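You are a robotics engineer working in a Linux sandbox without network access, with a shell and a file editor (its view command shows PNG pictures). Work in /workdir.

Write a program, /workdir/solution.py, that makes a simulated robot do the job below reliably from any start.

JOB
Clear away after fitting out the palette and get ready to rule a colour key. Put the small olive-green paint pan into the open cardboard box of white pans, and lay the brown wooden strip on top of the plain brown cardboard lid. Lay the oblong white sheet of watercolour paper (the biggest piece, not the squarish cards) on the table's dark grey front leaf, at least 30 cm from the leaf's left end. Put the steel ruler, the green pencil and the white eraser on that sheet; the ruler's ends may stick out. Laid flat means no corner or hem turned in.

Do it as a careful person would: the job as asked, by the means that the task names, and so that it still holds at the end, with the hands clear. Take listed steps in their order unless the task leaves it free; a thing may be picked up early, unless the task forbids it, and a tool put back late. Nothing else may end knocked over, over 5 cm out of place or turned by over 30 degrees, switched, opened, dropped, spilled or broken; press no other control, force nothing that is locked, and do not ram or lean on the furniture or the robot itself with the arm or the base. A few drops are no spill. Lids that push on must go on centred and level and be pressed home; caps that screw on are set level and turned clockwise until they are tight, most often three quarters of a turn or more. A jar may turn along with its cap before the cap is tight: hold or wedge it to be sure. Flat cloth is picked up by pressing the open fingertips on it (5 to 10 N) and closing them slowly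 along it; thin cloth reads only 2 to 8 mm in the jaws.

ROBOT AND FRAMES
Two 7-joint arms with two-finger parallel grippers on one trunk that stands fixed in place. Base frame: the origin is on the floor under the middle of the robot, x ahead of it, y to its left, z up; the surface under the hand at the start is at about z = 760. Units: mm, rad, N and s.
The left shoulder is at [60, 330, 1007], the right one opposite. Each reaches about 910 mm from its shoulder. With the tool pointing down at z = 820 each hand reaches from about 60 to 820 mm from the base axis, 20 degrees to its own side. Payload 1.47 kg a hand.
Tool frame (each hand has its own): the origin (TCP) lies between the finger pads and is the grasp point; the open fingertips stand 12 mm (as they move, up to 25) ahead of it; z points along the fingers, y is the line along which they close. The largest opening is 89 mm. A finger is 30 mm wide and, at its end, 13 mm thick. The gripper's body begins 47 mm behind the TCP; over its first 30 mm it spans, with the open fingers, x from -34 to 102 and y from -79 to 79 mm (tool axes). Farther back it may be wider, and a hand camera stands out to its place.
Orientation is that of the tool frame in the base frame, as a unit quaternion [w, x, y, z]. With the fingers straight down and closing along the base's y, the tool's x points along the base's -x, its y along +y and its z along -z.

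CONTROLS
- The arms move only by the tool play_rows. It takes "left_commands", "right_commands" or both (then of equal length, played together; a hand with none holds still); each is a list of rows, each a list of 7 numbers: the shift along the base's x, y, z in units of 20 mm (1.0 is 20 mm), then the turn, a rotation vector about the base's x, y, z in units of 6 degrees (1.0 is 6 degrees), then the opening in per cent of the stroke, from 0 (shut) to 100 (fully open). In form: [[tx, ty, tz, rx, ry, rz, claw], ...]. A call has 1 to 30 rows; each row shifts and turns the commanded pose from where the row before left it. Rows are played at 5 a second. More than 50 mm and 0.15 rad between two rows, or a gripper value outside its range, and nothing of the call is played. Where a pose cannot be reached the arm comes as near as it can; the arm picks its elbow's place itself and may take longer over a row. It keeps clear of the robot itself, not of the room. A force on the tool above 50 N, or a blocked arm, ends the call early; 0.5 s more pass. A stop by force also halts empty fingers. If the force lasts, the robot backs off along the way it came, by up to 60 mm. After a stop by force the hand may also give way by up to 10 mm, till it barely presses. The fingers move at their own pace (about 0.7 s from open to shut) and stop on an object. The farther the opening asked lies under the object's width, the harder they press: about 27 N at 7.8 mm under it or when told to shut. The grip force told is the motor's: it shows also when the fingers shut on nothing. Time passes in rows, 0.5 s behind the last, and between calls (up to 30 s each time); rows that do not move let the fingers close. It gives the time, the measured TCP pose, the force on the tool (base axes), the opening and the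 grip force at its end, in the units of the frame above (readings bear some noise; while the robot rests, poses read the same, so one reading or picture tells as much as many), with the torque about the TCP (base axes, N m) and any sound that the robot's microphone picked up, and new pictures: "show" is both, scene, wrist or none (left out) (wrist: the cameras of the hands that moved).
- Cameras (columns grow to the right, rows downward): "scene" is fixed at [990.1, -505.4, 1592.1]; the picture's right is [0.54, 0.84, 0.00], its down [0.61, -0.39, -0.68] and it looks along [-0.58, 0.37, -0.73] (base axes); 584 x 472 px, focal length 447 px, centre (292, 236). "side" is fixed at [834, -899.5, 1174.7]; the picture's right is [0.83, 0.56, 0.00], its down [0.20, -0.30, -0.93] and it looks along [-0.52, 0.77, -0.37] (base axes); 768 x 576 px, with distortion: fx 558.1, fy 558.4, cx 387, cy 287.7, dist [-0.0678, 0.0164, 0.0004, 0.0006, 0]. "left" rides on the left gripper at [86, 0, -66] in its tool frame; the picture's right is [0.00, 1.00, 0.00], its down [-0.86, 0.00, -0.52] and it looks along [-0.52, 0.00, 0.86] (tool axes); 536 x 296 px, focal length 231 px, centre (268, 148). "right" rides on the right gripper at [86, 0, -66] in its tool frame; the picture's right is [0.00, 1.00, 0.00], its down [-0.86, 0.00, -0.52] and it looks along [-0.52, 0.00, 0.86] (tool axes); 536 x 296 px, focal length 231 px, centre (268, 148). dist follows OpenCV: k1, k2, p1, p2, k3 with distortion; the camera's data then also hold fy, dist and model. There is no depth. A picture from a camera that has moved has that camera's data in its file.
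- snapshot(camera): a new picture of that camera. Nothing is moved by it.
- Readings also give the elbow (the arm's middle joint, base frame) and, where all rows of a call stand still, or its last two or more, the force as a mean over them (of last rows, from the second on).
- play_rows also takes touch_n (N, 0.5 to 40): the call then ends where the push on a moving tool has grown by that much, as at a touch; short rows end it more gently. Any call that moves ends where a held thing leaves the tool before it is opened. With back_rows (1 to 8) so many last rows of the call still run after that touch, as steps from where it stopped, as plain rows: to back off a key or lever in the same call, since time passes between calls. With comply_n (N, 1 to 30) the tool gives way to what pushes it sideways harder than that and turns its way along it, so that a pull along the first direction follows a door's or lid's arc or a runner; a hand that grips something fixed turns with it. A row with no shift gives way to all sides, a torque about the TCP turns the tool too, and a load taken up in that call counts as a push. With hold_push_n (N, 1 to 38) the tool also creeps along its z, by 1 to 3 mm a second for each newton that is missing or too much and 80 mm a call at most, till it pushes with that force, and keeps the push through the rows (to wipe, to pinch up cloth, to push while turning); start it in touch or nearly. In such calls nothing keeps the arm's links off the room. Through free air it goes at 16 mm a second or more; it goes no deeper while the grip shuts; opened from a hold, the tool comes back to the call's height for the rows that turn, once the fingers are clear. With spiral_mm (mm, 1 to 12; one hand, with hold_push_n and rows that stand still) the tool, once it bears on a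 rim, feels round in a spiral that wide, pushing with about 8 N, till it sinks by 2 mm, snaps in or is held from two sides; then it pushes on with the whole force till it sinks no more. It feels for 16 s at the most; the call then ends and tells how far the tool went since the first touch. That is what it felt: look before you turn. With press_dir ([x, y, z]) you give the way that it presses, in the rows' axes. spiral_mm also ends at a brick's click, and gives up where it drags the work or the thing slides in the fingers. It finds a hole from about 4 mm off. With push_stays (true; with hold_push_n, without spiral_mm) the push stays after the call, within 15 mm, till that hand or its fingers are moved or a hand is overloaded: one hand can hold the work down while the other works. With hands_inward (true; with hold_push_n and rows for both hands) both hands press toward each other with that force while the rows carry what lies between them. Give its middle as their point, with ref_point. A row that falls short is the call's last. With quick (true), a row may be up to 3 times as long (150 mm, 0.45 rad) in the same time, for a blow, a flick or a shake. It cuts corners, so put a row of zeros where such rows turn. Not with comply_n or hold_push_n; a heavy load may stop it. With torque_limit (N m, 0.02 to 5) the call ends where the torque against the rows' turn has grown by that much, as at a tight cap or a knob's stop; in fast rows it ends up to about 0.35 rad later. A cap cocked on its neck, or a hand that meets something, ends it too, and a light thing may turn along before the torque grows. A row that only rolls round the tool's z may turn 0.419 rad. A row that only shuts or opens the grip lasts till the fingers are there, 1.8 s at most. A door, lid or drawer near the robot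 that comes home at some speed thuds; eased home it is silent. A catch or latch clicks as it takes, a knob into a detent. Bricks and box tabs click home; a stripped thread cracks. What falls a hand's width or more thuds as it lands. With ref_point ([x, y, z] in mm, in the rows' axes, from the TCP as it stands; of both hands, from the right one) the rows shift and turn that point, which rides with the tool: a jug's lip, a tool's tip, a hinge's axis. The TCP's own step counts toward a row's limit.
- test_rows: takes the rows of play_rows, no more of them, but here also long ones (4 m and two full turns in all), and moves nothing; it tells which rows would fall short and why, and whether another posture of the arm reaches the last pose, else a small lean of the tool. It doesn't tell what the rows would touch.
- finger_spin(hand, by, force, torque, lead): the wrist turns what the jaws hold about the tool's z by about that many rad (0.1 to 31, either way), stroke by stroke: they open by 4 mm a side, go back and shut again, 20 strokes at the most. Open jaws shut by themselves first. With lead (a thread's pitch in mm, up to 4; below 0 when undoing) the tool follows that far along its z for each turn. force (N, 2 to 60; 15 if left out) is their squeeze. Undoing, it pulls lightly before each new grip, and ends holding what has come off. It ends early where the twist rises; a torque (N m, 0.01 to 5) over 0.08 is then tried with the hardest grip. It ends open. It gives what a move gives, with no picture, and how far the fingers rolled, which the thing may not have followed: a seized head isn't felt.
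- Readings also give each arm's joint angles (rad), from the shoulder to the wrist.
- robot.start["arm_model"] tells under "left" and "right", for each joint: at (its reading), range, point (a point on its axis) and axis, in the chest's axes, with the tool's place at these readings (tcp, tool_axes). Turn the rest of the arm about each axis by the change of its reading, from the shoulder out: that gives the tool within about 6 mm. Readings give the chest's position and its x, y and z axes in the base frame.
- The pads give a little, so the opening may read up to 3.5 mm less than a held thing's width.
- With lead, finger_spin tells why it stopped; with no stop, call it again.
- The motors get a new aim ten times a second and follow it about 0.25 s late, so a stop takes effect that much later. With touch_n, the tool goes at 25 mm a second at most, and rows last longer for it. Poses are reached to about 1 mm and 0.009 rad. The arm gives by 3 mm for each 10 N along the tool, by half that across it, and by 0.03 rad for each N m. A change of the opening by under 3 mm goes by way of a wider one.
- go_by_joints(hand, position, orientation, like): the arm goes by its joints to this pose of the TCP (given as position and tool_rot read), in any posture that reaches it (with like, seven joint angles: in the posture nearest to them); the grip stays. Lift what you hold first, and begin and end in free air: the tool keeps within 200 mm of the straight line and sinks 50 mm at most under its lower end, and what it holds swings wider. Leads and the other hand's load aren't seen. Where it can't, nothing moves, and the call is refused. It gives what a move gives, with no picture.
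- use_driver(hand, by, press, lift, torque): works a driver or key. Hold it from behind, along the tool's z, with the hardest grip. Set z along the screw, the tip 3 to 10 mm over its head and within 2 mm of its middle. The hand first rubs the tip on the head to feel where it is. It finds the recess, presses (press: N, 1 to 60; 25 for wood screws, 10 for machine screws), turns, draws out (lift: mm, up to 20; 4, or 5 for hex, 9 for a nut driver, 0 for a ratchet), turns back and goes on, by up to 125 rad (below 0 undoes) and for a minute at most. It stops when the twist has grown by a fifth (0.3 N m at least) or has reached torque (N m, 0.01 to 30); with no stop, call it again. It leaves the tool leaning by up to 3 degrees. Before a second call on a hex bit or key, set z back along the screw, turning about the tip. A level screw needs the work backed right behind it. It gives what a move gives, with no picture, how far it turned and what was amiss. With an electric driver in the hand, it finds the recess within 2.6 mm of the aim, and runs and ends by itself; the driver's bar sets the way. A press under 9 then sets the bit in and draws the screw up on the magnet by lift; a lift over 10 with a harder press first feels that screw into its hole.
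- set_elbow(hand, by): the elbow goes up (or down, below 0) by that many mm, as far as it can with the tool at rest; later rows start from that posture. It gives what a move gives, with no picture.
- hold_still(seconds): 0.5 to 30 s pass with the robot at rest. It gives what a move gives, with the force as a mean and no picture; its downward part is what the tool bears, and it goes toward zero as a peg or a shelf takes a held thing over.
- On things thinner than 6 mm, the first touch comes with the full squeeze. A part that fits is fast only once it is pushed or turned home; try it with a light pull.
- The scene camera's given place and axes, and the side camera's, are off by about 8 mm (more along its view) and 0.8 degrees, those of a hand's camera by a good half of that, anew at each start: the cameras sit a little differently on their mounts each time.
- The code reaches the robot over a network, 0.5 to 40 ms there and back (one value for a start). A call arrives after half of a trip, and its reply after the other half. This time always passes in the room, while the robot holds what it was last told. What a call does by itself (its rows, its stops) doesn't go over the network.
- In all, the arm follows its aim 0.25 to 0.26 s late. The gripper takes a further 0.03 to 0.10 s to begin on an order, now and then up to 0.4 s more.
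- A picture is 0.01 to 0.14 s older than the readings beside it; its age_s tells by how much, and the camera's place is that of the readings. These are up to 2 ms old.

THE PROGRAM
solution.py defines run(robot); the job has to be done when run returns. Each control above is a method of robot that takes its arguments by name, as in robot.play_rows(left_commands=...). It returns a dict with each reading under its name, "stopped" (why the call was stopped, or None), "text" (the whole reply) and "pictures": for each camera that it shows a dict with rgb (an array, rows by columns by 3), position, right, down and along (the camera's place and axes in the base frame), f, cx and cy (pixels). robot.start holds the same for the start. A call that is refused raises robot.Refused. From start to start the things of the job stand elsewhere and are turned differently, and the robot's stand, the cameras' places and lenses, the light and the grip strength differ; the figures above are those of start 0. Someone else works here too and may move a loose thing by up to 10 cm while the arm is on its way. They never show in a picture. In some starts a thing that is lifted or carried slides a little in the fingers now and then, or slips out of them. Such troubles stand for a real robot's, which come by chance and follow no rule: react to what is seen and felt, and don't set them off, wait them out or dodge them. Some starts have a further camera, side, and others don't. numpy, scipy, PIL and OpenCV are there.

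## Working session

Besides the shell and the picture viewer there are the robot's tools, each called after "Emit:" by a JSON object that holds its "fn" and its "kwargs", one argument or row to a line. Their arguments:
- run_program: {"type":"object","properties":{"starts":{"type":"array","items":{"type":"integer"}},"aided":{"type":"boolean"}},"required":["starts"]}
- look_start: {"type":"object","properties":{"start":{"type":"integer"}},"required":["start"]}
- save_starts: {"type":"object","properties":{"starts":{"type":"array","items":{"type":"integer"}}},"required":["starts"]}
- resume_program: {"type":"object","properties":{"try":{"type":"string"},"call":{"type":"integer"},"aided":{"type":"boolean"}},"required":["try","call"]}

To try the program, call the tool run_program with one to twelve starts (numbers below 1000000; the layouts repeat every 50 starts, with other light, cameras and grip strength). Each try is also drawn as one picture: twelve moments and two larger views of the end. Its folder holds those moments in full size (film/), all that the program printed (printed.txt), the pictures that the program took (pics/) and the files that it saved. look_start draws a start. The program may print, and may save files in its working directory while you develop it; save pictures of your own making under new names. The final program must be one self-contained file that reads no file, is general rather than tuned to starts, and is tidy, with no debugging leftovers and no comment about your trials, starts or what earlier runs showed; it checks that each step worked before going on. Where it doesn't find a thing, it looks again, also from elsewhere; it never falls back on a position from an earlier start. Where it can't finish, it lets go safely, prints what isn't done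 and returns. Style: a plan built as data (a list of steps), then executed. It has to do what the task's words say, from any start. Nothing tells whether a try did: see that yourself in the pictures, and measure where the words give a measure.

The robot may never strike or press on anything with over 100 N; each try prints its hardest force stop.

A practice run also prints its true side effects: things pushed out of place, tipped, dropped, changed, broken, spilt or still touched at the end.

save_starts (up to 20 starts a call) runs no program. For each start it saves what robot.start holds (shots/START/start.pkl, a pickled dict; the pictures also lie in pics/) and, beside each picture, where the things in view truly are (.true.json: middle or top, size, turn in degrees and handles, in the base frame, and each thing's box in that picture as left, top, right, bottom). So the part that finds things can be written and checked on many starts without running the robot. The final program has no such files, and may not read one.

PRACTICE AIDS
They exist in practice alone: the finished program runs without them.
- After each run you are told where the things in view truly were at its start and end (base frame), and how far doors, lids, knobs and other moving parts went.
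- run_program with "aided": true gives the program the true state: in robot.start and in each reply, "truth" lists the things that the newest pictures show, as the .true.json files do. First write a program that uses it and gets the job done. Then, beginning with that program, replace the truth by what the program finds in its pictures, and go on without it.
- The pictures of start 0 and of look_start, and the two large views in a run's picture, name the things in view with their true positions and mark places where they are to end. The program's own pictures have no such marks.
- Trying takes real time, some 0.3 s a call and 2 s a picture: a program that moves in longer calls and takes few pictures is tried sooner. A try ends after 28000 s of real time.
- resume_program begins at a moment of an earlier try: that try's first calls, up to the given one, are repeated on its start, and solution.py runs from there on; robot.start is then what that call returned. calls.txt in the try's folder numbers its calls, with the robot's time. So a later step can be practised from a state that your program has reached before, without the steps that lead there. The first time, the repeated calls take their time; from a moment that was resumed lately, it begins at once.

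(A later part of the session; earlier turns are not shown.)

```bash
cd /workdir; cat src/see.py src/find.py src/hand.py
```

```text
BURNT = np.log(256)      # above this log colour a pixel is too bright to show its hue


class ColourChart:
    """A coarse map of the table's colours, by which each shot's exposure and cast are told."""

    def __init__(self):
        self.grid = make_grid(280, 960, -720, 720, 5.0)
        self.colour = np.full((*self.grid.shape[:2], 3), np.nan)

    def balance(self, shot):
        """Gives the shot the colour that the leaf has in it, and notes what is new on the table."""
        colour, weight = shot.from_above(self.grid, TABLE_Z)
        usable = (weight > 0) & (colour.max(2) < BURNT)
        shared = usable & ~np.isnan(self.colour[..., 0])
        if shared.sum() > 50:
            shot.leaf_colour = np.median((colour - self.colour)[shared], 0)
        else:
            nearest = usable & (abs(self.grid[..., 0] - 440) < 60)
            shot.leaf_colour = np.median(colour[nearest] if nearest.any() else shot.log.reshape(-1, 3), 0)
        colour = colour - shot.leaf_colour
        new = usable & ~(abs(colour - self.colour).max(2) < 0.35)
        self.colour[new] = colour[new]


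class TopView:
    """Shots merged into one map of a level plane, in (lightness, redness, yellowness)."""

    OPPONENT = np.float32([[1 / 3, 1 / 3, 1 / 3], [1, -1, 0], [0.5, 0.5, -1]])

    def __init__(self, shots, z, bounds, cell):
        self.grid, self.cell = make_grid(*bounds, cell), cell
        total = np.zeros((*self.grid.shape[:2], 4), np.float32)
        weights = np.zeros(self.grid.shape[:2], np.float32)
        for shot in shots:
            colour, weight = shot.from_above(self.grid, z)
            total += np.dstack([colour - shot.leaf_colour, colour.max(2) > BURNT]) * weight[..., None] ** 2
            weights += weight ** 2
        self.seen = weights > 0
        mean = total / np.maximum(weights, 1e-9)[..., None]
        self.colour, self.burnt = mean[..., :3] @ self.OPPONENT.T, mean[..., 3]


def around(pose, radius):
    return pose.x - radius, pose.x + radius, pose.y - radius, pose.y + radius
# ------------------------------------------------------------------ finding things

def likeness(colours, mean, spread):
    d2 = (((colours - np.float32(mean)) / np.float32(spread)) ** 2).sum(-1)
    return 1 / (1 + (d2 / 1.5) ** 2)


class Matcher:
    """Scores how well an oblong of one kind fits a top view. Poses are rows of (x, y, angle).

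    The outlines of the `others`, given as (kind, pose), hardly count as the oblong's own.
    """

    def __init__(self, view, kind, others=()):
        self.view, self.kind = view, kind
        body = kind.bands[-1][0] - kind.bands[-2][0] if kind.bands else kind.length
        self.half = np.array([body, kind.width]) / 2
        rim = np.maximum(likeness(view.colour, kind.colour, kind.spread), 0.85 * view.burnt * kind.white)
        inner = likeness(view.colour, *kind.filling) if kind.filling else rim
        self.layers = np.dstack([view.colour * np.float32([1, 2, 2]), rim])
        taken = sum((pose.gap(other.size, view.grid) < 0 for other, pose in others), np.zeros(view.seen.shape))
        self.cover = np.dstack([inner * view.seen, view.seen, taken, view.burnt]).astype(np.float32)

    def sample(self, image, poses, local):
        c, s = np.cos(poses[:, 2:]), np.sin(poses[:, 2:])
        x, y = ((poses[:, :2] - self.view.grid[0, 0]) / self.view.cell).T[..., None]
        u, v = local.T / self.view.cell
        return cv2.remap(image, np.float32(y + u * s + v * c), np.float32(x + u * c - v * s), cv2.INTER_LINEAR)

    def fill(self, poses):
        """The likeness of the oblong's inside, and the share of it that is in view."""
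        span = self.half - min(10, self.half[1] * 0.55)
        rows = np.linspace(-1, 1, 3 if self.kind.width < 50 else 6)
        local = np.array([(u, v) for u in np.linspace(-1, 1, 7) for v in rows]) * span
        like, seen = self.sample(self.cover, poses, local).mean(1).T[:2]
        return like / (seen + 1e-3), seen

    def edges(self, poses, reach, count):
        """At `count` points a side: how well the outline parts the kind's colour from another."""
        along = np.linspace(-0.85, 0.85, count)
        normals = np.repeat([(1, 0), (-1, 0), (0, 1), (0, -1)], count, axis=0)
        points = (normals + np.tile(along, 4)[:, None] * (normals == 0)) * self.half
        inner, outer = points - normals * np.minimum(reach, self.half * 0.6), points + normals * reach
        inside, outside = (self.sample(self.layers, poses, p) for p in (inner, outer))
        within, without = (self.sample(self.cover, poses, p) for p in (inner, outer))
        step = np.linalg.norm(inside[..., :3] - outside[..., :3], axis=-1)
        if self.kind.shadowed:      # a burnt-out top shows only a part of its step in lightness
            step = np.maximum(inside[..., 0] - outside[..., 0], 0) * (1 + 6 * within[..., 3])
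        edge = step / (step + 0.15) * (0.3 + 0.7 * inside[..., 3])
        if not self.kind.white:     # only white things are met on their own colour
            edge *= 1 - 0.7 * outside[..., 3]
        edge *= 1 - 0.6 * np.minimum(abs(within[..., 2] - without[..., 2]), 1)
        return np.where(within[..., 1] * without[..., 1] > 0.99, edge, np.nan)

    def score(self, poses, reach, count):
        scores = []
        for part in np.array_split(poses, len(poses) // 20000 + 1):
            like, seen = self.fill(part)
            sides = np.nan_to_num(self.edges(part, reach, count), nan=0.2).reshape(-1, 4, count).mean(2)
            scores.append(like / (1 / (sides + 0.02)).mean(1) * np.minimum(1, seen / 0.7))
        return np.concatenate(scores)

    def refine(self, pose):
        steps = np.array(list(itertools.product(range(-2, 3), repeat=3))) / (1, 1, self.half.max())
        for size, reach in ((2.5, 4.0), (1.2, 2.5), (0.6, 2.0), (0.3, 2.0)):
            for _ in range(4):
                nearby = pose + steps * size
                scores = self.score(nearby, reach, 16)
                if scores.max() <= scores[len(steps) // 2]:
                    break
                pose = nearby[scores.argmax()]
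        return float(self.score(pose[None], 3.0, 16)[0]), self.by_bands(pose) if self.kind.bands else pose

    def by_bands(self, pose):
        """The pose of the whole of a banded thing, from that of its body."""
        shifts = np.arange(-20, 20, 0.25)
        tries = np.array([(*(pose[:2] + shift * direction(pose[2])), pose[2] + flip)
                          for flip in (0, np.pi) for shift in shifts])
        strip = np.array([(u, v) for u in (0.5, 1.5, 2.5, 3.5) for v in (-1.5, 0, 1.5)])

        def redness(place, way):
            return self.sample(self.layers, tries, strip * way + (place, 0))[..., 1].mean(1)

        return tries[sum(step * (redness(at, 1) - redness(at, -1)) for at, step in self.kind.bands).argmax()]

    def search(self, allowed):
        """The best fits whose middles lie in the allowed cells, as (score, pose)."""
        step = 3 * self.view.cell if self.kind.shadowed else float(np.clip(self.half[1] / 2, 3, 6))
        every = max(1, round(step / self.view.cell))
        size = max(1, round(self.half[1] / self.view.cell))
        likely = (cv2.blur(self.cover[..., 0], (size, size)) > 0.25) & allowed
        if self.kind.filling:
            likely &= cv2.blur(self.layers[..., 3] * self.view.seen, (3 * size, 3 * size)) > 0.02
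        spots = self.view.grid[::every, ::every][likely[::every, ::every]]
        if not len(spots):
            return []
        angles = np.arange(0, np.pi, min(0.26, 1.3 * step / np.linalg.norm(self.half)))
        poses = np.c_[np.repeat(spots, len(angles), axis=0), np.tile(angles, len(spots))]
        scores = self.score(poses, step, 4)
        fits = []
        while len(fits) < 8 and scores.max() > 0.03:
            best = poses[scores.argmax()]
            fits.append(self.refine(best))
            close = np.linalg.norm(poses[:, :2] - best[:2], axis=1) < 4 * step
            scores[close & (abs(wrap(poses[:, 2] - best[2], np.pi)) < 0.5)] = 0
        return fits


def find_leaf(shots):
    """The leaf's pose, with its long axis pointing to the robot's left."""
    view = TopView(shots, TABLE_Z, TABLE_BOUNDS, 1.5)
    matcher = Matcher(view, LEAF)
    window = tuple(int(side / view.cell) for side in LEAF.size)
    cover = cv2.blur(matcher.cover[..., 0], window, borderType=cv2.BORDER_CONSTANT)
    x, y = view.grid[np.unravel_index(cover.argmax(), cover.shape)]
    poses = np.array([(x + dx, y + dy, np.pi / 2 + turn) for dx in range(-40, 41, 4)
                      for dy in range(-80, 81, 4) for turn in np.arange(-0.06, 0.061, 0.006)])
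    score, pose = matcher.refine(poses[matcher.score(poses, 5.0, 16).argmax()])
    if score < 0.15:
        raise Trouble("the front leaf is not to be seen")
    return Pose(*pose)


def outline_in(shot, kind, pose):
    """How plainly the shot shows each point of the thing's outline about there (NaN: hidden)."""
    view = TopView([shot], pose.z + kind.height, around(pose, kind.length / 2 + kind.width / 2 + 12), 1.0)
    near = np.array([(pose.x + dx, pose.y + dy, pose.angle) for dx in (0, -3, 3) for dy in (0, -3, 3)])
    return max(Matcher(view, kind).edges(near, 3.5, 16), key=np.nansum)


def high_parts(shots, kind, pose, above):
    """The points of what a box holds that stand higher than the level `above`, by parallax."""
    grid = make_grid(*around(pose, kind.length * 0.7), 0.8)
    levels = np.arange(pose.z + 2, pose.z + kind.height + 3, 2.0)
    misfits = []
    for z in levels:
        greys = [shot.from_above(grid, z)[0].mean(2) for shot in shots]
        details = [grey - cv2.GaussianBlur(grey, (0, 0), 5) for grey in greys]
        misfits.append(cv2.GaussianBlur(np.var(details, axis=0), (0, 0), 3))
    misfits = np.array(misfits)
    high = misfits[levels > above + 3].min(0) + 0.001 < 0.7 * misfits[levels < above].min(0)
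    high = cv2.morphologyEx(np.uint8(high), cv2.MORPH_OPEN, np.ones((4, 4))) > 0
    return grid[high & (pose.gap(kind.size, grid) < -7)]
# ------------------------------------------------------------------ the hands

OPEN = 89.0                                   # the widest opening
FINGER = np.array([30.0, 13.0])               # a finger's width and thickness
CAMERA_IN_TOOL = np.array([86.0, 0.0, -66.0])
TRAVEL_Z = TABLE_Z + 76                       # of the tool's centre: clears all that lies about
HOVER = 45.0                                  # the fingertips' height from which they feel their way down
TOUCH = 3.0                                   # the push that counts as a touch
ARRIVED = (8.0, 0.12)                         # the distance and turn within which a station is reached
MAX_ROWS = 30                                 # in one call


def fingertip(opening):
    """How far the fingertips stand ahead of the tool's centre."""
    return float(np.interp(opening, (0, 15, 30, 40, 50, 70, 89), (24.3, 25.5, 25, 24.1, 23, 18.7, 12.3)))


@dataclass(frozen=True)
class Station:
    """A pose of the tool: its centre, the way to its camera's side and its fingers' lean that way."""
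    x: float
    y: float
    z: float
    heading: float
    lean: float

    @staticmethod
    def of_camera(x, y, z, heading, lean):
        turned = Station(0, 0, 0, heading, lean).rotation.apply(CAMERA_IN_TOOL)
        return Station(*(np.array([x, y, z]) - turned), heading, lean)

    @staticmethod
    def touching(spot, heading, lean, opening):
        """The station at which the fingertips touch a surface on both sides of the spot."""
        drop = fingertip(opening) * np.cos(lean) + FINGER[0] / 2 * np.sin(lean)
        return Station(spot.x, spot.y, spot.z + drop, heading, lean)

    @property
    def at(self):
        return np.array([self.x, self.y, self.z])

    @property
    def rotation(self):
        return Rotation.from_euler("ZYX", [self.heading, -self.lean, np.pi])

    def near(self, other, distance, turn):
        """Whether the two stations, seen from above, differ by less than that distance and turn."""
        return np.hypot(self.x - other.x, self.y - other.y) < distance and abs(self.heading - other.heading) < turn

    def raised(self, by):
        return replace(self, z=self.z + by)

    def lifted(self):
        return replace(self, z=max(self.z, TRAVEL_Z))

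    def carried(self, origin, target, turn):
        """Where the tool is once it has taken a thing from origin to target, turning it so."""
        local = origin.axes @ (self.at[:2] - origin.xy)
        x, y = replace(target, angle=origin.angle + turn).to_world(local)
        return Station(x, y, self.z + target.z - origin.z, self.heading + turn, self.lean)


class Hand:
    """One arm with its gripper and camera."""

    def __init__(self, robot, side):
        self.robot, self.side, self.reading = robot, side, robot.start
        self.shoulder = np.add(robot.start["chest position"], robot.start["arm_model"][side]["point"][0])
        self.mount = np.zeros(6)
        self.grip = OPEN
        self.load = None       # the kind that is held, and its middle's offset along the heading
        self.heading = self.bearing(self.read("position"))
        self.unreached = []    # stations of which the arm fell short

    def read(self, name):
        return self.reading[f"{self.side}_{name}"]

    def bearing(self, point):
        return np.arctan2(point[1] - self.shoulder[1], point[0] - self.shoulder[0])

    def natural(self, heading, point):
        """Of the headings a full turn apart, that which twists the wrist least at this point."""
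        return self.bearing(point) + wrap(heading - self.bearing(point))

    def strain(self, station):
        """A cost that grows as the station nears the limits of the arm's reach or the wrist's turn."""
        fingers = np.append(np.sin(station.lean) * direction(station.heading), -np.cos(station.lean))
        wrist = station.at - 247 * fingers - self.shoulder
        along = wrist @ fingers
        stretch = np.hypot(along, np.linalg.norm(wrist - along * fingers) - 76)
        twist = abs(station.heading - self.bearing(station.at))
        crossing = -np.sign(self.shoulder[1]) * station.y
        failures = sum(station.near(other, 60, 0.8) for other in self.unreached)
        return ((max(0, stretch - 580) / 25) ** 2 + (max(0, 220 - stretch) / 40) ** 2 + stretch / 1000
                + (max(0, twist - 1.9) / 0.4) ** 2 + twist / 10 + (max(0, crossing - 60) / 80) ** 2 + 3 * failures)

    @property
    def rotation(self):
        return Rotation.from_quat(np.roll(self.read("tool_rot"), -1))

    def here(self):
        """The measured station; its heading keeps count of whole turns."""
        x, y, z = self.rotation.apply([1, 0, 0])
        self.heading += wrap(np.arctan2(y, x) - self.heading)
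        return Station(*self.read("position"), self.heading, np.arcsin(z))

    def row(self, shift=(0, 0, 0), turn=(0, 0, 0)):
        return [float(v) for v in (*np.divide(shift, 20), *np.degrees(turn) / 6, self.grip / OPEN * 100)]

    def rows(self, stations, step=40.0, turn=0.13):
        """Rows that lead through the stations in straight lines."""
        rows, last, rotation = [], self.here(), self.rotation
        for goal in stations:
            swing = np.array([goal.heading - last.heading, goal.lean - last.lean])
            count = int(np.ceil(max(np.linalg.norm(goal.at - last.at) / step, np.linalg.norm(swing) / turn)))
            for i in range(1, count + 1):
                after = Station(0, 0, 0, *(swing * i / count + (last.heading, last.lean))).rotation
                rows.append(self.row((goal.at - last.at) / count, (after * rotation.inv()).as_rotvec()))
                rotation = after
            last = goal
        return rows

    def route(self, goal, start=None):
        """The stations on the way to the goal: up, across and down."""
        return [(start or self.here()).lifted(), goal.lifted(), goal]

    def send(self, control, rows, **options):
        try:
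            return control(**{f"{self.side}_commands": rows}, **options)
        except self.robot.Refused as refusal:
            raise Trouble(f"the {self.side} arm refused a move: {refusal}") from refusal

    def reaches(self, stations):
        for turn in (0.6, 1.5):
            rows = self.rows(stations, step=2000, turn=turn)
            if len(rows) <= MAX_ROWS:
                return "fall short" not in self.send(self.robot.test_rows, rows)["text"]
        return False

    def play(self, rows, **options):
        """Plays the rows; returns why they were stopped, if they were."""
        for first in range(0, len(rows), MAX_ROWS):
            part = rows[first:first + MAX_ROWS]
            self.reading = self.send(self.robot.play_rows, part, **options)
            if self.reading["stopped"]:
                break
            self.heading += sum(np.radians(row[5] * 6) for row in part)
        self.here()
        if self.load and not self.holds(self.load[0]):
            kind, self.load = self.load[0], None
            raise Slipped(f"the {kind.name} slipped out of the fingers")
        return self.reading["stopped"]

    def go(self, stations):
        """Moves through free air, more gently with a load."""
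        pace = (30.0, 0.11) if self.load else (40.0, 0.13)
        stopped = self.play(self.rows(stations, *pace) + [self.row()] * 2)
        if not self.here().near(stations[-1], *ARRIVED):
            self.unreached.append(stations[-1])
        if stopped:
            raise Trouble(f"the {self.side} arm was stopped: {stopped}")

    def rise(self):
        self.go([self.here().lifted()])

    def feel_down(self, goal, beyond=6.0):
        """Lowers the tool till it touches or is that far under the goal; returns its height over the goal."""
        here = self.here()
        if not here.near(goal, *ARRIVED):
            raise Trouble(f"the {self.side} arm fell short")
        for stations, step in (([replace(goal, z=here.z - 3), goal.raised(7)], 4.0),
                               ([goal.raised(4), goal.raised(-beyond)], 1.5)):
            if self.play(self.rows(stations, step) + [self.row()], touch_n=TOUCH):
                break
        return self.here().z - goal.z

    def nudge_up(self, by):
        self.play([self.row((0, 0, by))])

    def set_grip(self, opening):
        self.grip = float(np.clip(opening, 0, OPEN))
        self.play([self.row()] * 3)

    def holds(self, kind):
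        return -3.5 < self.read("opening") - kind.width < 2.5

    def shot(self, reading=None):
        """The hand camera's picture in that reading, or a new one."""
        pictures = (reading or self.robot.snapshot(camera=self.side))["pictures"]
        half, tip = self.read("opening") / 2, fingertip(self.read("opening"))
        finger = np.array([(x, half + y, tip + z) for x in (-15, 15)
                           for y, z in ((-1, 0), (7, 0), (14, -17), (28, -60), (-2, -60))])
        hidden = [self.rotation.apply(finger * (1, side, 1)) + self.read("position") for side in (1, -1)]
        if self.load:
            kind, offset = self.load
            here = self.here()
            corners = Pose(here.x, here.y, here.heading).offset(offset).corners(kind.size + (16, 8))
            hidden.append(np.array([(*xy, here.z - 22 + z) for xy in corners for z in (-10, kind.height + 4)]))
        return Shot(pictures[self.side], self.mount, hidden)
```

```bash
cd /workdir; cat src/bench.py src/work.py
```

```text
# ------------------------------------------------------------------ what is known of the table

# Camera places (x, y, z, heading, lean) of the left and the right hand that together see the table;
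# what the fingers hide in one shot shows in the next.
SURVEY = (((500, 560, 1140, 0, 0.38), (500, -560, 1140, 0, 0.38)),
          ((500, 330, 1140, 0, 0.38), (500, -100, 1140, 0, 0.38)),
          ((500, 100, 1140, 0, 0.38), (500, -330, 1140, 0, 0.38)),
          ((620, 90, 1060, -1.22, 0.49), (720, -400, 1110, 0, 0.54)),
          ((720, 330, 1110, 0, 0.54), (700, -150, 1060, 1.22, 0.49)))
REST = {"left": Station(380, 500, 1020, 0, 0.17), "right": Station(380, -500, 1020, 0, 0.17)}
STRAY = 300.0                 # how far from where it was last known a thing is looked for


class Bench:
    """The two hands, and where they last saw each thing."""

    def __init__(self, robot):
        self.robot = robot
        self.hands = [Hand(robot, side) for side in ("left", "right")]
        self.chart = ColourChart()
        self.leaf = None
        self.poses = {}            # where each thing was last seen or laid
        self.outlines = {}         # how plain its outline was in the last close look
        self.lost = set()          # things that were seen, but not found there by the fingers
        self.misses = Counter()    # close looks that did not show a thing; each shifts the next viewpoint
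        self.doubted = {}          # where a thing was last thought to have been moved from
        self.snags = []            # spots where the fingers or their load met something unseen
        self.working = set(self.hands)
        self.latest = None         # the last close shot, as long as nothing was touched since

    def use(self, hand):
        """Makes room for this hand (None: for neither) by sending the other to rest."""
        for other in self.hands:
            if other is not hand and other in self.working:
                other.go(other.route(REST[other.side]))
        self.working = {hand}

    def survey(self):
        """Shots of the whole table, by both hands."""
        first = self.leaf is None
        shots = [hand.shot(hand.reading) for hand in self.hands if first and hand.reading is self.robot.start]
        self.working, self.latest = set(self.hands), None
        for places in SURVEY:
            rows = [hand.rows(hand.route(Station.of_camera(*place))) for hand, place in zip(self.hands, places)]
            count = max(map(len, rows)) + 2
            left, right = (r + [hand.row()] * (count - len(r)) for hand, r in zip(self.hands, rows))
            for start in range(0, count, MAX_ROWS):
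                part = slice(start, start + MAX_ROWS)
                reading = self.robot.play_rows(left_commands=left[part], right_commands=right[part],
                                               show="wrist" if part.stop >= count else "none")
            for hand, place in zip(self.hands, places):
                hand.reading, hand.heading = reading, place[3]
                shots.append(hand.shot(reading))
        if first:
            calibrate(shots, [hand.mount for hand in self.hands])
        for shot in shots:
            self.chart.balance(shot)
        if first:
            self.leaf = find_leaf(shots)
        return shots

    def take_stock(self, kinds=THINGS):
        """Notes each thing's likeliest place on the whole table, whatever was known of it."""
        shots = self.survey()
        for kind in kinds:
            self.outlines.pop(kind, None)
            self.lost.discard(kind)
            fits = self.sight(kind, shots, TABLE_Z, TABLE_BOUNDS, 1.5)
            if fits:
                self.poses[kind] = fits[0][1]

    def sight(self, kind, shots, level, bounds, cell, hint=None):
        """Where the shots may show the thing lying at that level: (score, pose), best first."""
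        view = TopView(shots, level + kind.height, bounds, cell)
        allowed = (view.grid - self.leaf.xy) @ self.leaf.axes[1] < LEAF.width / 2
        if kind.white and BOX in self.poses:      # the box's white pans could be taken for it
            allowed &= self.poses[BOX].gap(BOX.size, view.grid) > 0
        others = [known for known in self.poses.items() if kind.shadowed and known[0] is not kind]
        matcher = Matcher(view, kind, others)
        fits = matcher.search(allowed) + ([matcher.refine(np.append(hint.xy, hint.angle))] if hint else [])
        return [(score, Pose(*pose, level)) for score, pose in sorted(fits, key=lambda fit: -fit[0]) if score > LIKELY]

    def look(self, hand):
        shot = hand.shot()
        self.chart.balance(shot)
        return shot

    def look_down(self, x, y, z):
        """A shot from that camera place, by the hand that gets there most easily."""
        def cost(choice):
            hand, station = choice
            return (hand.strain(station) + 6 * abs(station.lean - 0.47) + 0.2 * abs(station.heading - hand.heading)
                    + 0.5 * (hand not in self.working))

        hand, station = min(((hand, Station.of_camera(x, y, z, hand.bearing((x, y)) + twist, lean))
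                             for hand in self.hands for twist in np.linspace(-2.4, 2.4, 13)
                             for lean in (0.3, 0.38, 0.47, 0.55, 0.63, 0.72)), key=cost)
        self.use(hand)
        hand.grip = OPEN
        hand.go(hand.route(station))
        return self.look(hand)

    def look_aside(self, side):
        """A shot from a little to one side of the latest."""
        return self.look_down(*(self.latest.frame()[0] + (-25, 40 * side, 0)))

    def guesses(self, kind):
        """Rough places where the thing may lie, from ever wider looks."""
        if kind in self.lost:
            self.take_stock([kind])
        last = self.poses.get(kind)
        bounds = around(last, STRAY) if kind in self.outlines else TABLE_BOUNDS
        if last:
            yield last
            shot = self.look_down(last.x, last.y, TABLE_Z + 380)
            yield from (pose for _, pose in self.sight(kind, [shot], TABLE_Z, bounds, 1.5)[:2])
        yield from (pose for _, pose in self.sight(kind, self.survey(), TABLE_Z, bounds, 1.5)[:3])

    def sees_well(self, kind, pose):
        """Whether the latest shot is a close one from above that place."""
        if self.latest is None:
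            return False
        offset = self.latest.frame()[0] - (pose.x, pose.y, pose.z + kind.height)
        return 0.85 < offset[2] / kind.look_from < 1.4 and np.linalg.norm(offset[:2]) < kind.slant * offset[2]

    def over(self, support, kind, pose):
        """Whether a small thing at that pose has its middle over the support."""
        return (kind.width < 50 and support in self.poses
                and self.poses[support].gap(support.size, pose.xy) < 0)

    def level_at(self, kind, pose):
        """The level of what the thing lies on, if it lies there."""
        if self.over(LID, kind, pose):
            return self.poses[LID].z + LID.height
        if self.over(BOX, kind, pose):
            return self.poses[BOX].z + BOX.height - kind.height
        return TABLE_Z

    def credit(self, kind, guess, pose):
        """What a fit gains by lying just where the thing is known to be, or loses by being far from the guess."""
        if kind in self.outlines and pose.matches(self.poses[kind]):
            return 0.1
        return -min(pose.distance(guess) / 300, 0.2)

    def close_look(self, kind, guess):
        """The thing's pose from a close shot, if it is seen there."""
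        aside = 0.7 * kind.slant * kind.look_from * direction(2.4 * self.misses[kind]) * (kind in self.misses)
        pose = guess
        for _ in range(4):
            pose = replace(pose, z=self.level_at(kind, pose))
            if not self.sees_well(kind, pose):
                self.latest = self.look_down(*(pose.xy + aside), pose.z + kind.height + kind.look_from)
            fits = self.sight(kind, [self.latest], pose.z, around(pose, kind.length / 2 + 120), 1.0, hint=pose)
            if not fits:
                return None
            score, pose = max(((score + self.credit(kind, guess, fit), fit) for score, fit in fits),
                              key=lambda fit: fit[0])
            if self.sees_well(kind, pose) and pose.z == self.level_at(kind, pose):
                return pose if score > (SURE if kind in self.outlines else kind.at_first) else None
        return None

    def level_in_box(self, kind, pose):
        """The level that was felt when the thing was laid there, or else one measured by a second shot."""
        laid = self.poses.get(kind)
        if laid and laid.z > TABLE_Z and laid.distance(pose) < 6:
            return laid.z
        shots = [self.latest, self.look_aside(1.5)]
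        fits = self.sight(kind, shots[1:], pose.z, around(pose, kind.length / 2 + 30), 1.0)
        if not fits:
            return pose.z
        first, second = ((seen.xy - at[:2]) / (at[2] - pose.z - kind.height)
                         for seen, (at, _) in zip((pose, fits[0][1]), (shot.frame() for shot in shots)))
        rise = (pose.xy - fits[0][1].xy) @ (first - second) / ((first - second) ** 2).sum()
        return float(np.clip(pose.z + rise, TABLE_Z, TABLE_Z + BOX.height + kind.height))

    def locate(self, kind):
        """Looks at the thing from close by, wherever it now is, and notes its pose."""
        for guess in self.guesses(kind):
            pose = self.close_look(kind, guess)
            if pose:
                self.outlines[kind] = outline_in(self.latest, kind, pose)
                if self.over(BOX, kind, pose):
                    pose = replace(pose, z=self.level_in_box(kind, pose))
                self.poses[kind] = pose
                return pose
            self.latest = None
            self.misses[kind] += 1
        raise Trouble(f"the {kind.name} is not to be seen")

    def confirm(self, kind, hand):
        """Makes sure, by what the hand sees of its outline, that the thing has not been moved.

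        A doubt is not raised again once a close look has shown the thing in the same place.
        """
        pose = self.poses[kind]
        if np.linalg.norm(pose.xy - self.doubted.get(kind, np.inf)) < 5:
            return
        pairs = np.c_[outline_in(self.look(hand), kind, pose), self.outlines[kind]]
        pairs = pairs[~np.isnan(pairs).any(1)]
        if len(pairs) >= 6 and pairs[:, 0].mean() + 0.1 < 0.55 * (pairs[:, 1].mean() + 0.1):
            self.doubted[kind] = pose.xy
            raise Trouble(f"the {kind.name} is no longer where it was seen")

    def room(self, points, but):
        """How near the points come to any known thing but those named."""
        return min((pose.gap(kind.size, points).min() for kind, pose in self.poses.items() if kind not in but),
                   default=np.inf)

    def in_the_way(self, points, within, but):
        return [kind for kind, pose in self.poses.items()
                if kind not in but and pose.gap(kind.size, points).min() < within]

    def snag_cost(self, xy):
        return sum(4.0 for snag in self.snags if np.linalg.norm(snag - xy) < 12)
# ------------------------------------------------------------------ handling

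@dataclass(frozen=True)
class Transfer:
    """A way to take a thing to a target pose."""
    hand: Hand
    opening: float
    offset: float       # of the thing's middle from the fingers, along the heading
    pick: Station
    place: Station
    target: Pose


def grasps(bench, kind):
    """Ways to grip the thing where it lies: (cost, hand, opening, offset, station)."""
    pose = bench.poses[kind]
    span = np.clip(kind.length / 2 - 14, 0, 50)
    beneath = [other for other, at in bench.poses.items() if at.gap(other.size, pose.xy) < 0 or other is SHEET]
    for along in np.unique(np.linspace(-span, span, 9).round()):
        spot = pose.offset(along)
        room = bench.room(spot.points((FINGER[0] + 6, kind.width), 4), but=beneath)
        opening = kind.width + 2 * np.clip(room - FINGER[1] - 2, 3.5, 7)
        cost = abs(along) / 25 + max(0, FINGER[1] + 9 - room) / 2 + bench.snag_cost(spot.xy)
        for hand, way, more in itertools.product(bench.hands, (1, -1), np.arange(0, 0.71, 0.1)):
            if kind.least_lean + more < 0.72:
                heading = hand.natural(pose.angle + (way < 0) * np.pi, spot.xy)
                station = Station.touching(spot, heading, kind.least_lean + more, opening)
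                yield cost + 4 * more + hand.strain(station), hand, opening, -way * along, station


def plan_transfer(bench, kind, targets):
    """The easiest transfer to one of the targets, given as (cost, pose), that is within reach."""
    origin, options = bench.poses[kind], []
    for cost, hand, opening, offset, pick in sorted(grasps(bench, kind), key=lambda grasp: grasp[0])[:150]:
        for (target_cost, target), flip in itertools.product(targets, (-np.pi, 0, np.pi)):
            turn = wrap(target.angle - origin.angle, np.pi) + flip
            place = pick.carried(origin, target, turn)
            options.append((cost + target_cost + hand.strain(place) + abs(turn) / 5,
                            Transfer(hand, opening, offset, pick, place, target)))
    for _, way in sorted(options, key=lambda option: option[0])[:40]:
        if way.hand.reaches(way.hand.route(way.pick) + way.hand.route(way.place, way.pick)):
            return way
    raise Trouble(f"the {kind.name} or its place is out of reach")


def pick_up(bench, kind, way):
    """Grips the thing; returns the transfer, corrected for where on it the fingers closed."""
    hand = way.hand
    hand.grip = way.opening
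    hand.go(hand.route(way.pick.raised(HOVER)))
    bench.confirm(kind, hand)
    if hand.feel_down(way.pick) > 5.5:
        bench.snags.append(way.pick.at[:2])
        raise Trouble(f"the fingers met something beside the {kind.name}")
    hand.nudge_up(kind.tip_gap)
    hand.set_grip(kind.width - 8)
    if not hand.holds(kind):
        bench.lost.add(kind)
        raise Trouble(f"the fingers missed the {kind.name}")
    hand.load = kind, way.offset
    off = hand.here().at - way.pick.at
    x, y = way.place.at[:2] + off[:2] @ direction(way.pick.heading) * direction(way.place.heading)
    return replace(way, place=replace(way.place, x=x, y=y, z=way.place.z + off[2]))


def carry_z(bench, kind, way):
    """The tool's height on the way: low over the leaf, on which only small things lie."""
    turn = way.place.heading - way.pick.heading
    ground = bench.poses[kind].swept(kind.size + (20, 2 * FINGER[1]), way.target, turn)
    if ((bench.leaf.xy - ground) @ bench.leaf.axes[1]).max() < LEAF.width / 2:
        return max(way.pick.z, way.place.z) + 24
    return max(TRAVEL_Z, max(way.pick.z, way.place.z) + 24)


def put_down(bench, kind, way, support):
    """Lowers the thing onto the support; over one that would slide under a push it stops just short."""
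    hand = way.hand
    if support is not LEAF:
        bench.confirm(support, hand)
    higher = hand.feel_down(way.place, support.give)
    if support.give > 0 and higher < 1.5 - support.give:
        raise Trouble(f"there is nothing under the {kind.name}")
    if higher > 6.5:
        raise Trouble(f"the {kind.name} met something on its way down")
    hand.load = None
    bench.poses[kind] = way.target


def let_go(hand):
    """Opens the fingers a little and draws them up."""
    hand.load = None
    hand.nudge_up(0.5)
    hand.set_grip(hand.read("opening") + 7)
    hand.rise()


def transfer(bench, kind, targets, support):
    """Takes the thing to one of the targets; if it can't be put down there, lays it back."""
    way = plan_transfer(bench, kind, targets)
    hand, z = way.hand, carry_z(bench, kind, way)
    bench.use(hand)
    bench.latest = None
    try:
        way = pick_up(bench, kind, way)
        hand.go([replace(hand.here(), z=z), replace(way.place, z=z)])
        put_down(bench, kind, way, support)
    except Slipped:
        here = hand.here()
        bench.poses[kind] = Pose(here.x, here.y, here.heading)
        raise
    except Trouble:
        if hand.load:
            bench.snags.append(way.target.xy)
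            hand.go([replace(hand.here(), z=z), replace(way.pick, z=z)])
            hand.feel_down(way.pick)
        raise
    finally:
        let_go(hand)


def lay_aside(bench, kind, needed):
    """Moves the thing to the nearest free place on the leaf that is clear of the needed points."""
    origin, spots = bench.poses[kind], []
    for along, across, turn in itertools.product(range(-600, 700, 30), range(-90, 91, 30), range(4)):
        spot = bench.leaf.offset(along, across, turn * np.pi / 4)
        if (bench.leaf.gap(LEAF.size, spot.corners(kind.size)).max() < -35
                and spot.gap(kind.size, needed).min() > 35 and bench.room(spot.points(kind.size), [kind]) > 35):
            spots.append((spot.distance(origin) / 100 + bench.snag_cost(spot.xy), spot))
    transfer(bench, kind, sorted(spots, key=lambda spot: spot[0])[:16], LEAF)
    bench.locate(kind)


def drag(bench, kind, target):
    """Presses the open fingertips on a flat thing and slides it to the target."""
    origin, opening, options = bench.poses[kind], 70.0, []
    turn = wrap(target.angle - origin.angle, np.pi)
    for hand, way, back, lean in itertools.product(bench.hands, (1, -1), (0, 12, 24), np.arange(0, 0.6, 0.1)):
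        spot = origin.offset(across=-way * back)
        start = Station.touching(spot, hand.natural(origin.angle + way * np.pi / 2, spot.xy), lean, opening)
        end = start.carried(origin, target, turn)
        options.append((hand.strain(start) + hand.strain(end) + 4 * lean + back / 20, hand, start, end))
    for _, hand, start, end in sorted(options, key=lambda option: option[0])[:20]:
        if hand.reaches(hand.route(start) + [end, end.lifted()]):
            break
    else:
        raise Trouble(f"the {kind.name} or its place is out of reach")
    bench.use(hand)
    bench.latest, hand.grip = None, opening
    try:
        hand.go(hand.route(start.raised(HOVER)))
        bench.confirm(kind, hand)
        higher = hand.feel_down(start)
        if not -4.5 < higher < 6:
            raise Trouble(f"the fingertips did not land on the {kind.name}")
        rows = hand.rows([end.raised(higher)], step=10, turn=0.03)
        stopped = hand.play(rows + [hand.row()] * 2, hold_push_n=5, press_dir=[0, 0, -1])
        bench.poses[kind] = Pose(*(target.xy + (hand.here().at - end.at)[:2]), target.angle)
        if stopped:
            raise Trouble(f"sliding the {kind.name} was stopped: {stopped}")
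    finally:
        hand.rise()
```

```bash
cd /workdir; cat src/plan.py src/dev.py; head -70 runs/023_start86/log.txt
```

```text
# ------------------------------------------------------------------ steps
# A step can look at its things, tell from what was seen whether it holds, and be done.

def shortfall(room, wanted=20):
    """The cost of having less room than wanted."""
    return float((np.maximum(0, wanted - np.asarray(room)) ** 2).sum()) / 100


@dataclass(frozen=True)
class PutOn:
    """Lays a thing on a support, wholly within an area of that size about the support's middle."""
    thing: Kind
    support: Kind
    area: tuple
    beside: tuple = ()        # what is on the support by then
    turns: tuple = (0.0,)     # angles to the support at which it may be laid

    def __str__(self):
        return f"{self.thing.name} on the {self.support.name}"

    def look(self, bench):
        for kind in (*self.beside, self.support, self.thing):
            bench.locate(kind)

    def margins(self, bench, pose):
        """How far the thing at that pose stays inside the area's ends and sides."""
        support = bench.poses[self.support]
        return np.divide(self.area, 2) - abs((pose.corners(self.thing.size) - support.xy) @ support.axes.T).max(0)

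    def holds(self, bench):
        pose = bench.poses[self.thing]
        under = bench.in_the_way(pose.points(self.thing.size, 4), -2.5, but=[self.thing])
        return self.margins(bench, pose).min() > 0 and not set(under) & set(self.beside)

    def targets(self, bench):
        """For each turn, the place with most room to the area's edges and to other things."""
        support, but = bench.poses[self.support], [self.thing, self.support]

        def cost(spot):
            return (shortfall(self.margins(bench, spot)) + shortfall(bench.room(spot.points(self.thing.size), but))
                    + 100 * (self.margins(bench, spot).min() < 0) + spot.distance(support) / 200)

        spots = [min((support.offset(along, across, turn, self.support.height)
                      for along in (0, -25, 25) for across in range(-50, 51, 2)), key=cost) for turn in self.turns]
        return [(cost(spot), spot) for spot in spots]

    def do(self, bench):
        targets = self.targets(bench)
        needed = min(targets, key=lambda target: target[0])[1].points(self.thing.size)
        for kind in bench.in_the_way(needed, 3, but=[self.thing, self.support]):
            bench.locate(kind)
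            if kind in GRIPPABLE and kind in bench.in_the_way(needed, 3, but=[]):
                return lay_aside(bench, kind, bench.poses[self.support].points(self.area))
        transfer(bench, self.thing, targets, self.support)


class PutIn(PutOn):
    """Lays a thing into an open box, where what is in it leaves room below the rim."""

    def __str__(self):
        return f"{self.thing.name} in the {self.support.name}"

    def holds(self, bench):
        rim = bench.poses[self.support].z + self.support.height
        return super().holds(bench) and bench.poses[self.thing].z + self.thing.height / 2 < rim

    def spots(self, box, high, level, snag_cost):
        """For each turn, the place where thing and fingers keep farthest from walls and high parts."""
        taken = np.array([FINGER[0], self.thing.width + 2 * FINGER[1] + 8])

        def cost(spot):
            crowded = np.exp(-np.maximum(spot.gap(taken, high), 0) / 6).sum() / 60
            walled = shortfall(-box.gap(self.area, spot.corners(taken)).max(), 8) * 10
            return crowded + walled + spot.distance(box) / 12 + snag_cost(spot.xy)

        shifts = list(itertools.product(range(-24, 25, 3), repeat=2))
        spots = [min((box.offset(*shift, turn, level - box.z) for shift in shifts), key=cost) for turn in self.turns]
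        return [(cost(spot), spot) for spot in spots]

    def targets(self, bench):
        box = bench.locate(self.support)
        level = bench.level_at(self.thing, box)
        high = high_parts([bench.latest, bench.look_aside(1), bench.look_aside(-1)], self.support, box, level + 3)
        return self.spots(box, high, level, bench.snag_cost)


@dataclass(frozen=True)
class SlideOntoLeaf:
    """Slides a flat thing onto the leaf, after laying aside what is in its way."""
    thing: Kind
    from_left_end: float
    then: tuple               # the steps that follow on it, whose areas are cleared as well

    def __str__(self):
        return f"{self.thing.name} on the {LEAF.name}"

    def look(self, bench):
        bench.locate(self.thing)

    def holds(self, bench):
        allowed = bench.leaf.offset(-self.from_left_end / 2)
        corners = bench.poses[self.thing].corners(self.thing.size)
        return allowed.gap(LEAF.size - (self.from_left_end, 0), corners).max() < -10

    def needed(self, bench, target, but=None):
        """The ground of the slide, and that of the following steps but for one thing's own."""
        origin = bench.poses[self.thing]
        path = origin.swept(self.thing.size, target, wrap(target.angle - origin.angle, np.pi))
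        return np.concatenate([path] + [target.points(step.area) for step in self.then if step.thing is not but])

    def in_the_way(self, bench, target):
        return [kind for kind, pose in bench.poses.items() if kind is not self.thing
                and pose.gap(kind.size, self.needed(bench, target, kind)).min() < 12]

    def target(self, bench):
        """The place on the leaf, ahead of the thing or to the left of that, with least in the way."""
        ahead = bench.leaf.axes[0] @ (bench.poses[self.thing].xy - bench.leaf.xy)
        limit = LEAF.length / 2 - self.from_left_end - self.thing.length / 2 - 45
        places = [bench.leaf.offset(min(ahead + shift, limit)) for shift in (0, 25, 50, 75)]
        return min(places, key=lambda at: sum(1 if kind in GRIPPABLE else 10 for kind in self.in_the_way(bench, at)))

    def do(self, bench):
        movable = [step.thing for step in self.then]
        for kind in movable:
            bench.locate(kind)
        target = self.target(bench)
        for kind in movable:
            if kind in self.in_the_way(bench, target):
                lay_aside(bench, kind, self.needed(bench, target, kind))
        bench.locate(self.thing)
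        blocking = self.in_the_way(bench, target)
        if blocking:
            raise Trouble(f"the {blocking[0].name} is in the way")
        drag(bench, self.thing, target)


ON_THE_SHEET = (
    PutOn(RULER, SHEET, area=(365, 54)),
    PutOn(PENCIL, SHEET, area=(178, 122), beside=(RULER,)),
    PutOn(ERASER, SHEET, area=(174, 120), beside=(RULER, PENCIL)),
)
PLAN = [
    PutIn(PAN, BOX, area=(110, 96), turns=(0.0, np.pi / 2)),
    PutOn(STRIP, LID, area=(117, 103), turns=(0.7, -0.7, 0.55, -0.55, 0.85, -0.85)),
    SlideOntoLeaf(SHEET, from_left_end=300, then=ON_THE_SHEET),
    *ON_THE_SHEET,
]
TRIES = 12      # for each step


def execute(plan, bench, seen):
    """Works on the first step that is not seen to hold, till a whole round finds nothing to do.

    `seen` keeps the steps whose things have been looked at since they were last worked on.
    """
    def first_open():
        return next((step for step in plan if step not in seen or not step.holds(bench)), None)

    tries, tries_before = Counter(), -1
    while sum(tries.values()) > tries_before:
        tries_before = sum(tries.values())
        seen.clear()
        while (step := first_open()) is not None:
            try:
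                seen.discard(step)
                if tries[step] % 4 == 3:      # something else may have been moved into the way
                    for kind in THINGS:
                        bench.locate(kind)
                step.look(bench)
                seen.add(step)
                if step is not first_open():
                    continue
                if tries[step] < TRIES:
                    seen.discard(step)
                    step.do(bench)
            except Trouble as trouble:
                print(f"{step}: {trouble}")
            tries[step] += 1
            if tries[step] > TRIES:
                return


def run(robot):
    """Finds the things, executes the plan, takes the hands away and tells what is not done."""
    bench, seen = Bench(robot), set()
    for job in (bench.take_stock, lambda: execute(PLAN, bench, seen), lambda: bench.use(None)):
        try:
            job()
        except (Trouble, robot.Refused) as trouble:
            print(trouble)
    undone = [str(step) for step in PLAN if step not in seen or not step.holds(bench)]
    print("Not done: " + "; ".join(undone) if undone else "All done.")
# ---- development logging
import pickle, time
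_LOG=[]; _SHOTS=[]; _R=[None]
def _say(*a):
    _LOG.append(('%6.1f '%_R[0].get('t',0) if _R[0] else '')+' '.join(str(v) for v in a))
def _f(p): return '(%.1f %.1f %.1f° z%.0f)'%(p.x,p.y,np.degrees(p.angle),p.z)
def _s(s): return '[%.1f %.1f %.1f h%.0f l%.0f]'%(s.x,s.y,s.z,np.degrees(s.heading),np.degrees(s.lean))
_print=print
def print(*a):
    _say('PRINT',*a); _print('%.0f'%_R[0]['t'] if _R[0] else '',*a)
_init=Shot.__init__
def _shot_init(self,picture,mount,hidden):
    _init(self,picture,mount,hidden); self.n=len(_SHOTS); _SHOTS.append((dict(picture),hidden,self))
Shot.__init__=_shot_init
def _wrap(owner,name,after):
    f=owner[name] if isinstance(owner,dict) else getattr(owner,name)
    def g(*a,**k):
        t=time.process_time(); r=f(*a,**k); after(r,time.process_time()-t,*a,**k); return r
    owner.__setitem__(name,g) if isinstance(owner,dict) else setattr(owner,name,g)
_play=Hand.play
def _p(self,rows,**k):
    try: return _play(self,rows,**k)
    finally:
        r=_R[0]=self.reading
        if k or r['stopped'] or self.grip<80: _say('    play',self.side[0],len(rows),k or '',_s(self.here()),'o%.1f/%.0f ff%.0f fz%.1f'%(self.read('opening'),self.grip,self.read('finger_force'),self.read('contact_force')[2]),str(r['stopped'] or '')[:90])
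Hand.play=_p
_SIGHTS=[]
def _sight(r,t,self,kind,shots,level,bounds,cell,hint=None):
    _SIGHTS.append((kind.name,[s.n for s in shots],level,bounds,cell,[(s,p.x,p.y,p.angle) for s,p in r]))
    _say('sight',kind.name,'#%s'%shots[-1].n,'%.1fs'%t,*['%.2f%s'%(s,_f(p)) for s,p in r[:2]])
_wrap(Bench,'sight',_sight)
_wrap(globals(),'find_leaf',lambda r,t,*a:_say('leaf',_f(r),'%.1fs'%t))
_wrap(globals(),'plan_transfer',lambda w,t,b,k,ts:_say('transfer',k.name,w.hand.side,'open %.0f off %.0f'%(w.opening,w.offset),_s(w.pick),_s(w.place),_f(w.target),'%.1fs'%t))
_wrap(Hand,'feel_down',lambda r,t,*a,**k:_say('  touch',round(r,1)))
_wrap(Hand,'reaches',lambda r,t,*a:r or _say('  unreachable'))
_HIGH=[]
_wrap(globals(),'high_parts',lambda r,t,shots,kind,pose,above:(_HIGH.append(([s.n for s in shots],(pose.x,pose.y,pose.angle,pose.z),above)),_say('high',len(r))))
def _outl(r,t,shot,kind,pose): _say('  outline',kind.name,'#%d'%shot.n,'n',int((~np.isnan(r)).sum()),'%.2f'%np.nanmean(np.r_[r,0.3]))
_wrap(globals(),'outline_in',_outl)
_run=run
def run(robot):
    try: _run(robot)
    finally:
        open('log.txt','w').write('\n'.join(_LOG)+'\n')
        pickle.dump(dict(shots=[(p,h,s.mount,s.leaf_colour) for p,h,s in _SHOTS],sights=_SIGHTS,high=_HIGH),open('shots.pkl','wb'))
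_wrap(Bench,'level_in_box',lambda r,t,*a:_say('level','%.1f'%r))
_go=Hand.go
def _g(self,st):
    n=len(self.unreached)
    try: return _go(self,st)
    finally:
        if len(self.unreached)>n: _say('UNREACHED',self.side,_s(st[-1]),_s(self.here()))
Hand.go=_g
leaf (391.9 -81.5 89.9° z760) 3.2s
sight box of pans #11 5.1s 0.34(624.8 -432.0 93.8° z760) 0.26(623.8 -428.4 7.4° z760)
sight cardboard lid #11 2.1s 0.19(688.7 -136.2 172.0° z760) 0.19(688.4 -136.7 -7.5° z760)
sight sheet #11 4.1s 0.82(695.8 150.1 92.0° z760) 0.35(712.5 567.0 90.4° z760)
sight ruler #11 3.8s 0.70(550.9 219.2 111.4° z760) 0.34(617.2 -298.9 91.2° z760)
sight pencil #11 2.4s 0.76(351.6 282.3 332.9° z760) 0.23(351.6 282.2 331.8° z760)
sight wooden strip #11 2.1s 0.56(583.3 -179.1 87.6° z760) 0.56(583.2 -179.2 87.3° z760)
sight eraser #11 3.3s 0.93(301.7 14.1 149.9° z760) 0.93(301.7 14.1 150.0° z760)
sight olive pan #11 2.1s 0.29(807.8 -337.3 103.1° z760) 0.29(807.9 -337.2 103.5° z760)
  39.8 UNREACHED right [579.2 -442.3 879.7 h13 l27] [440.0 -417.3 1027.6 h103 l9]
  39.8 sight box of pans #12 0.7s 0.28(629.9 -432.9 99.7° z760) 0.28(624.4 -431.9 94.1° z760)
  41.3 UNREACHED right [600.0 -471.8 879.7 h59 l27] [440.0 -417.3 1027.6 h103 l9]
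  41.3 sight box of pans #13 0.7s 0.28(629.8 -432.8 99.7° z760) 0.28(630.0 -432.7 100.0° z760)
  42.8 UNREACHED right [603.7 -394.0 879.7 h-56 l27] [440.0 -417.3 1027.6 h103 l9]
  42.8 sight box of pans #14 0.7s 0.28(629.9 -432.8 99.6° z760) 0.28(629.9 -432.7 99.7° z760)
  44.3 UNREACHED right [641.5 -478.1 879.7 h104 l27] [440.0 -417.3 1027.6 h103 l9]
  44.3 sight box of pans #15 0.7s 0.28(624.9 -431.8 94.0° z760) 0.28(624.8 -431.8 94.1° z760)
  45.7 UNREACHED right [634.5 -386.2 1042.2 h-102 l27] [440.0 -417.3 1027.6 h-257 l9]
  45.7 sight box of pans #16 1.5s 0.28(629.8 -433.0 99.9° z760) 0.28(624.5 -432.0 94.1° z760)
  53.8 sight box of pans #17 0.6s 0.46(637.3 -436.3 103.9° z760) 0.46(637.5 -436.3 104.2° z760)
  55.6 sight box of pans #18 0.6s 0.45(637.8 -437.0 103.8° z760) 0.45(637.9 -436.9 103.8° z760)
  55.6   outline box of pans #18 n 64 0.60
  58.4 sight olive pan #19 0.2s 0.32(820.9 -333.5 49.7° z760) 0.32(820.9 -333.5 49.7° z760)
  61.0 sight olive pan #20 0.4s 0.31(826.5 -334.0 93.6° z760) 0.30(826.7 -333.6 97.0° z760)
  63.8 sight olive pan #21 0.2s 0.32(821.2 -332.1 50.0° z760) 0.30(824.0 -332.5 97.0° z760)
  65.8 sight olive pan #22 0.2s 0.36(822.6 -335.4 47.4° z760) 0.36(822.6 -335.4 47.4° z760)
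  65.8   outline olive pan #22 n 64 0.46
  68.3 sight box of pans #23 0.5s 0.45(638.4 -435.7 103.4° z760) 0.45(638.6 -435.6 103.6° z760)
  68.3   outline box of pans #23 n 64 0.61
  72.3 high 52
  72.3 transfer olive pan right open 33 off -1 [823.3 -334.7 788.6 h47 l40] [639.4 -435.5 812.6 h13 l40] (638.4 -435.7 193.4° z784) 0.0s
  76.3     play r 15  [821.8 -334.6 832.4 h48 l40] o33.0/33 ff0 fz0.5 
  76.3   outline olive pan #26 n 64 0.44
  79.1     play r 11 {'touch_n': 3.0} [825.3 -335.5 794.9 h47 l40] o33.0/33 ff0 fz-0.2 
  81.0     play r 11 {'touch_n': 3.0} [821.7 -333.1 790.6 h47 l40] o33.0/33 ff0 fz0.4 stopped in row 7 (right hand): the force on the tool changed by as much as was asked; the 
  81.0   touch 2.0
  81.8     play r 1  [821.4 -334.8 792.8 h47 l40] o33.0/33 ff0 fz0.4 
  83.3     play r 3  [821.5 -334.6 792.9 h47 l40] o10.8/11 ff0 fz-0.3 
  84.0     play r 1  [820.6 -333.6 792.8 h47 l40] o10.8/11 ff0 fz-0.3 
  85.4     play r 3  [820.6 -333.6 792.9 h47 l40] o17.8/18 ff0 fz0.6 
  86.7     play r 4  [819.8 -333.7 835.4 h47 l40] o17.8/18 ff0 fz-0.3 
  86.7 PRINT olive pan in the box of pans: the fingers missed the olive pan
  89.5 sight box of pans #27 0.6s 0.46(638.1 -435.1 103.9° z760) 0.46(638.2 -435.2 103.8° z760)
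  89.5   outline box of pans #27 n 64 0.60
  89.5 sight olive pan #37 2.0s 0.37(290.9 -258.1 167.3° z760) 0.37(291.1 -258.1 167.7° z760)
 112.0 sight olive pan #38 0.2s 0.41(282.2 -258.5 -12.2° z760) 0.41(282.2 -258.5 -12.6° z760)
 112.0   outline olive pan #38 n 64 0.53
 116.6 sight box of pans #39 0.8s 0.46(638.1 -435.6 103.9° z760) 0.46(638.0 -435.5 103.9° z760)
 116.6   outline box of pans #39 n 64 0.61
 122.5 high 124
 122.5 transfer olive pan right open 33 off -1 [283.2 -258.7 784.7 h-12 l0] [639.1 -435.4 808.7 h14 l0] (638.1 -435.6 193.9° z784) 0.1s
 127.9     play r 17  [283.8 -257.5 829.3 h-12 l0] o33.3/33 ff0 fz0.0 
 127.9   outline olive pan #42 n 64 0.51
 130.6     play r 11 {'touch_n': 3.0} [282.1 -259.6 791.6 h-12 l-0] o33.3/33 ff0 fz-0.1 
 132.7     play r 11 {'touch_n': 3.0} [284.1 -258.7 785.0 h-13 l-0] o33.8/33 ff0 fz-0.6 stopped in row 8 (right hand): the force on the tool changed by as much as was asked; the 
 132.7   touch 0.3
 133.5     play r 1  [284.1 -258.9 785.8 h-13 l-0] o33.1/33 ff0 fz0.3 
 134.8     play r 3  [284.2 -258.9 785.9 h-12 l-0] o19.2/11 ff22 fz0.1 
 138.9     play r 18  [641.2 -435.6 836.4 h14 l0] o19.2/11 ff22 fz0.2 
 138.9   outline box of pans #43 n 43 0.55
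 140.9     play r 7 {'touch_n': 3.0} [639.8 -434.8 815.8 h14 l-0] o19.2/11 ff21 fz0.1 
 143.2     play r 21 {'touch_n': 3.0} [640.5 -434.8 809.5 h14 l-0] o19.2/11 ff22 fz0.6 stopped in row 9 (right hand): the force on the tool changed by as much as was asked; the 
 143.2   touch -0.4
 143.9     play r 1  [639.8 -435.3 809.6 h14 l-0] o19.2/11 ff22 fz0.9 
 145.3     play r 3  [639.7 -435.4 809.6 h14 l-0] o26.1/26 ff0 fz-0.2 
 146.4     play r 3  [639.0 -435.1 836.1 h14 l0] o26.1/26 ff0 fz-1.1 
 148.3 sight box of pans #44 0.8s 0.44(637.8 -435.6 104.1° z760) 0.43(637.7 -435.4 103.9° z760)
 148.3   outline box of pans #44 n 64 0.60
 148.3 sight olive pan #44 0.2s 0.66(640.9 -434.6 194.4° z784) 0.66(640.9 -434.6 193.7° z784)
 148.3   outline olive pan #44 n 64 0.70
```

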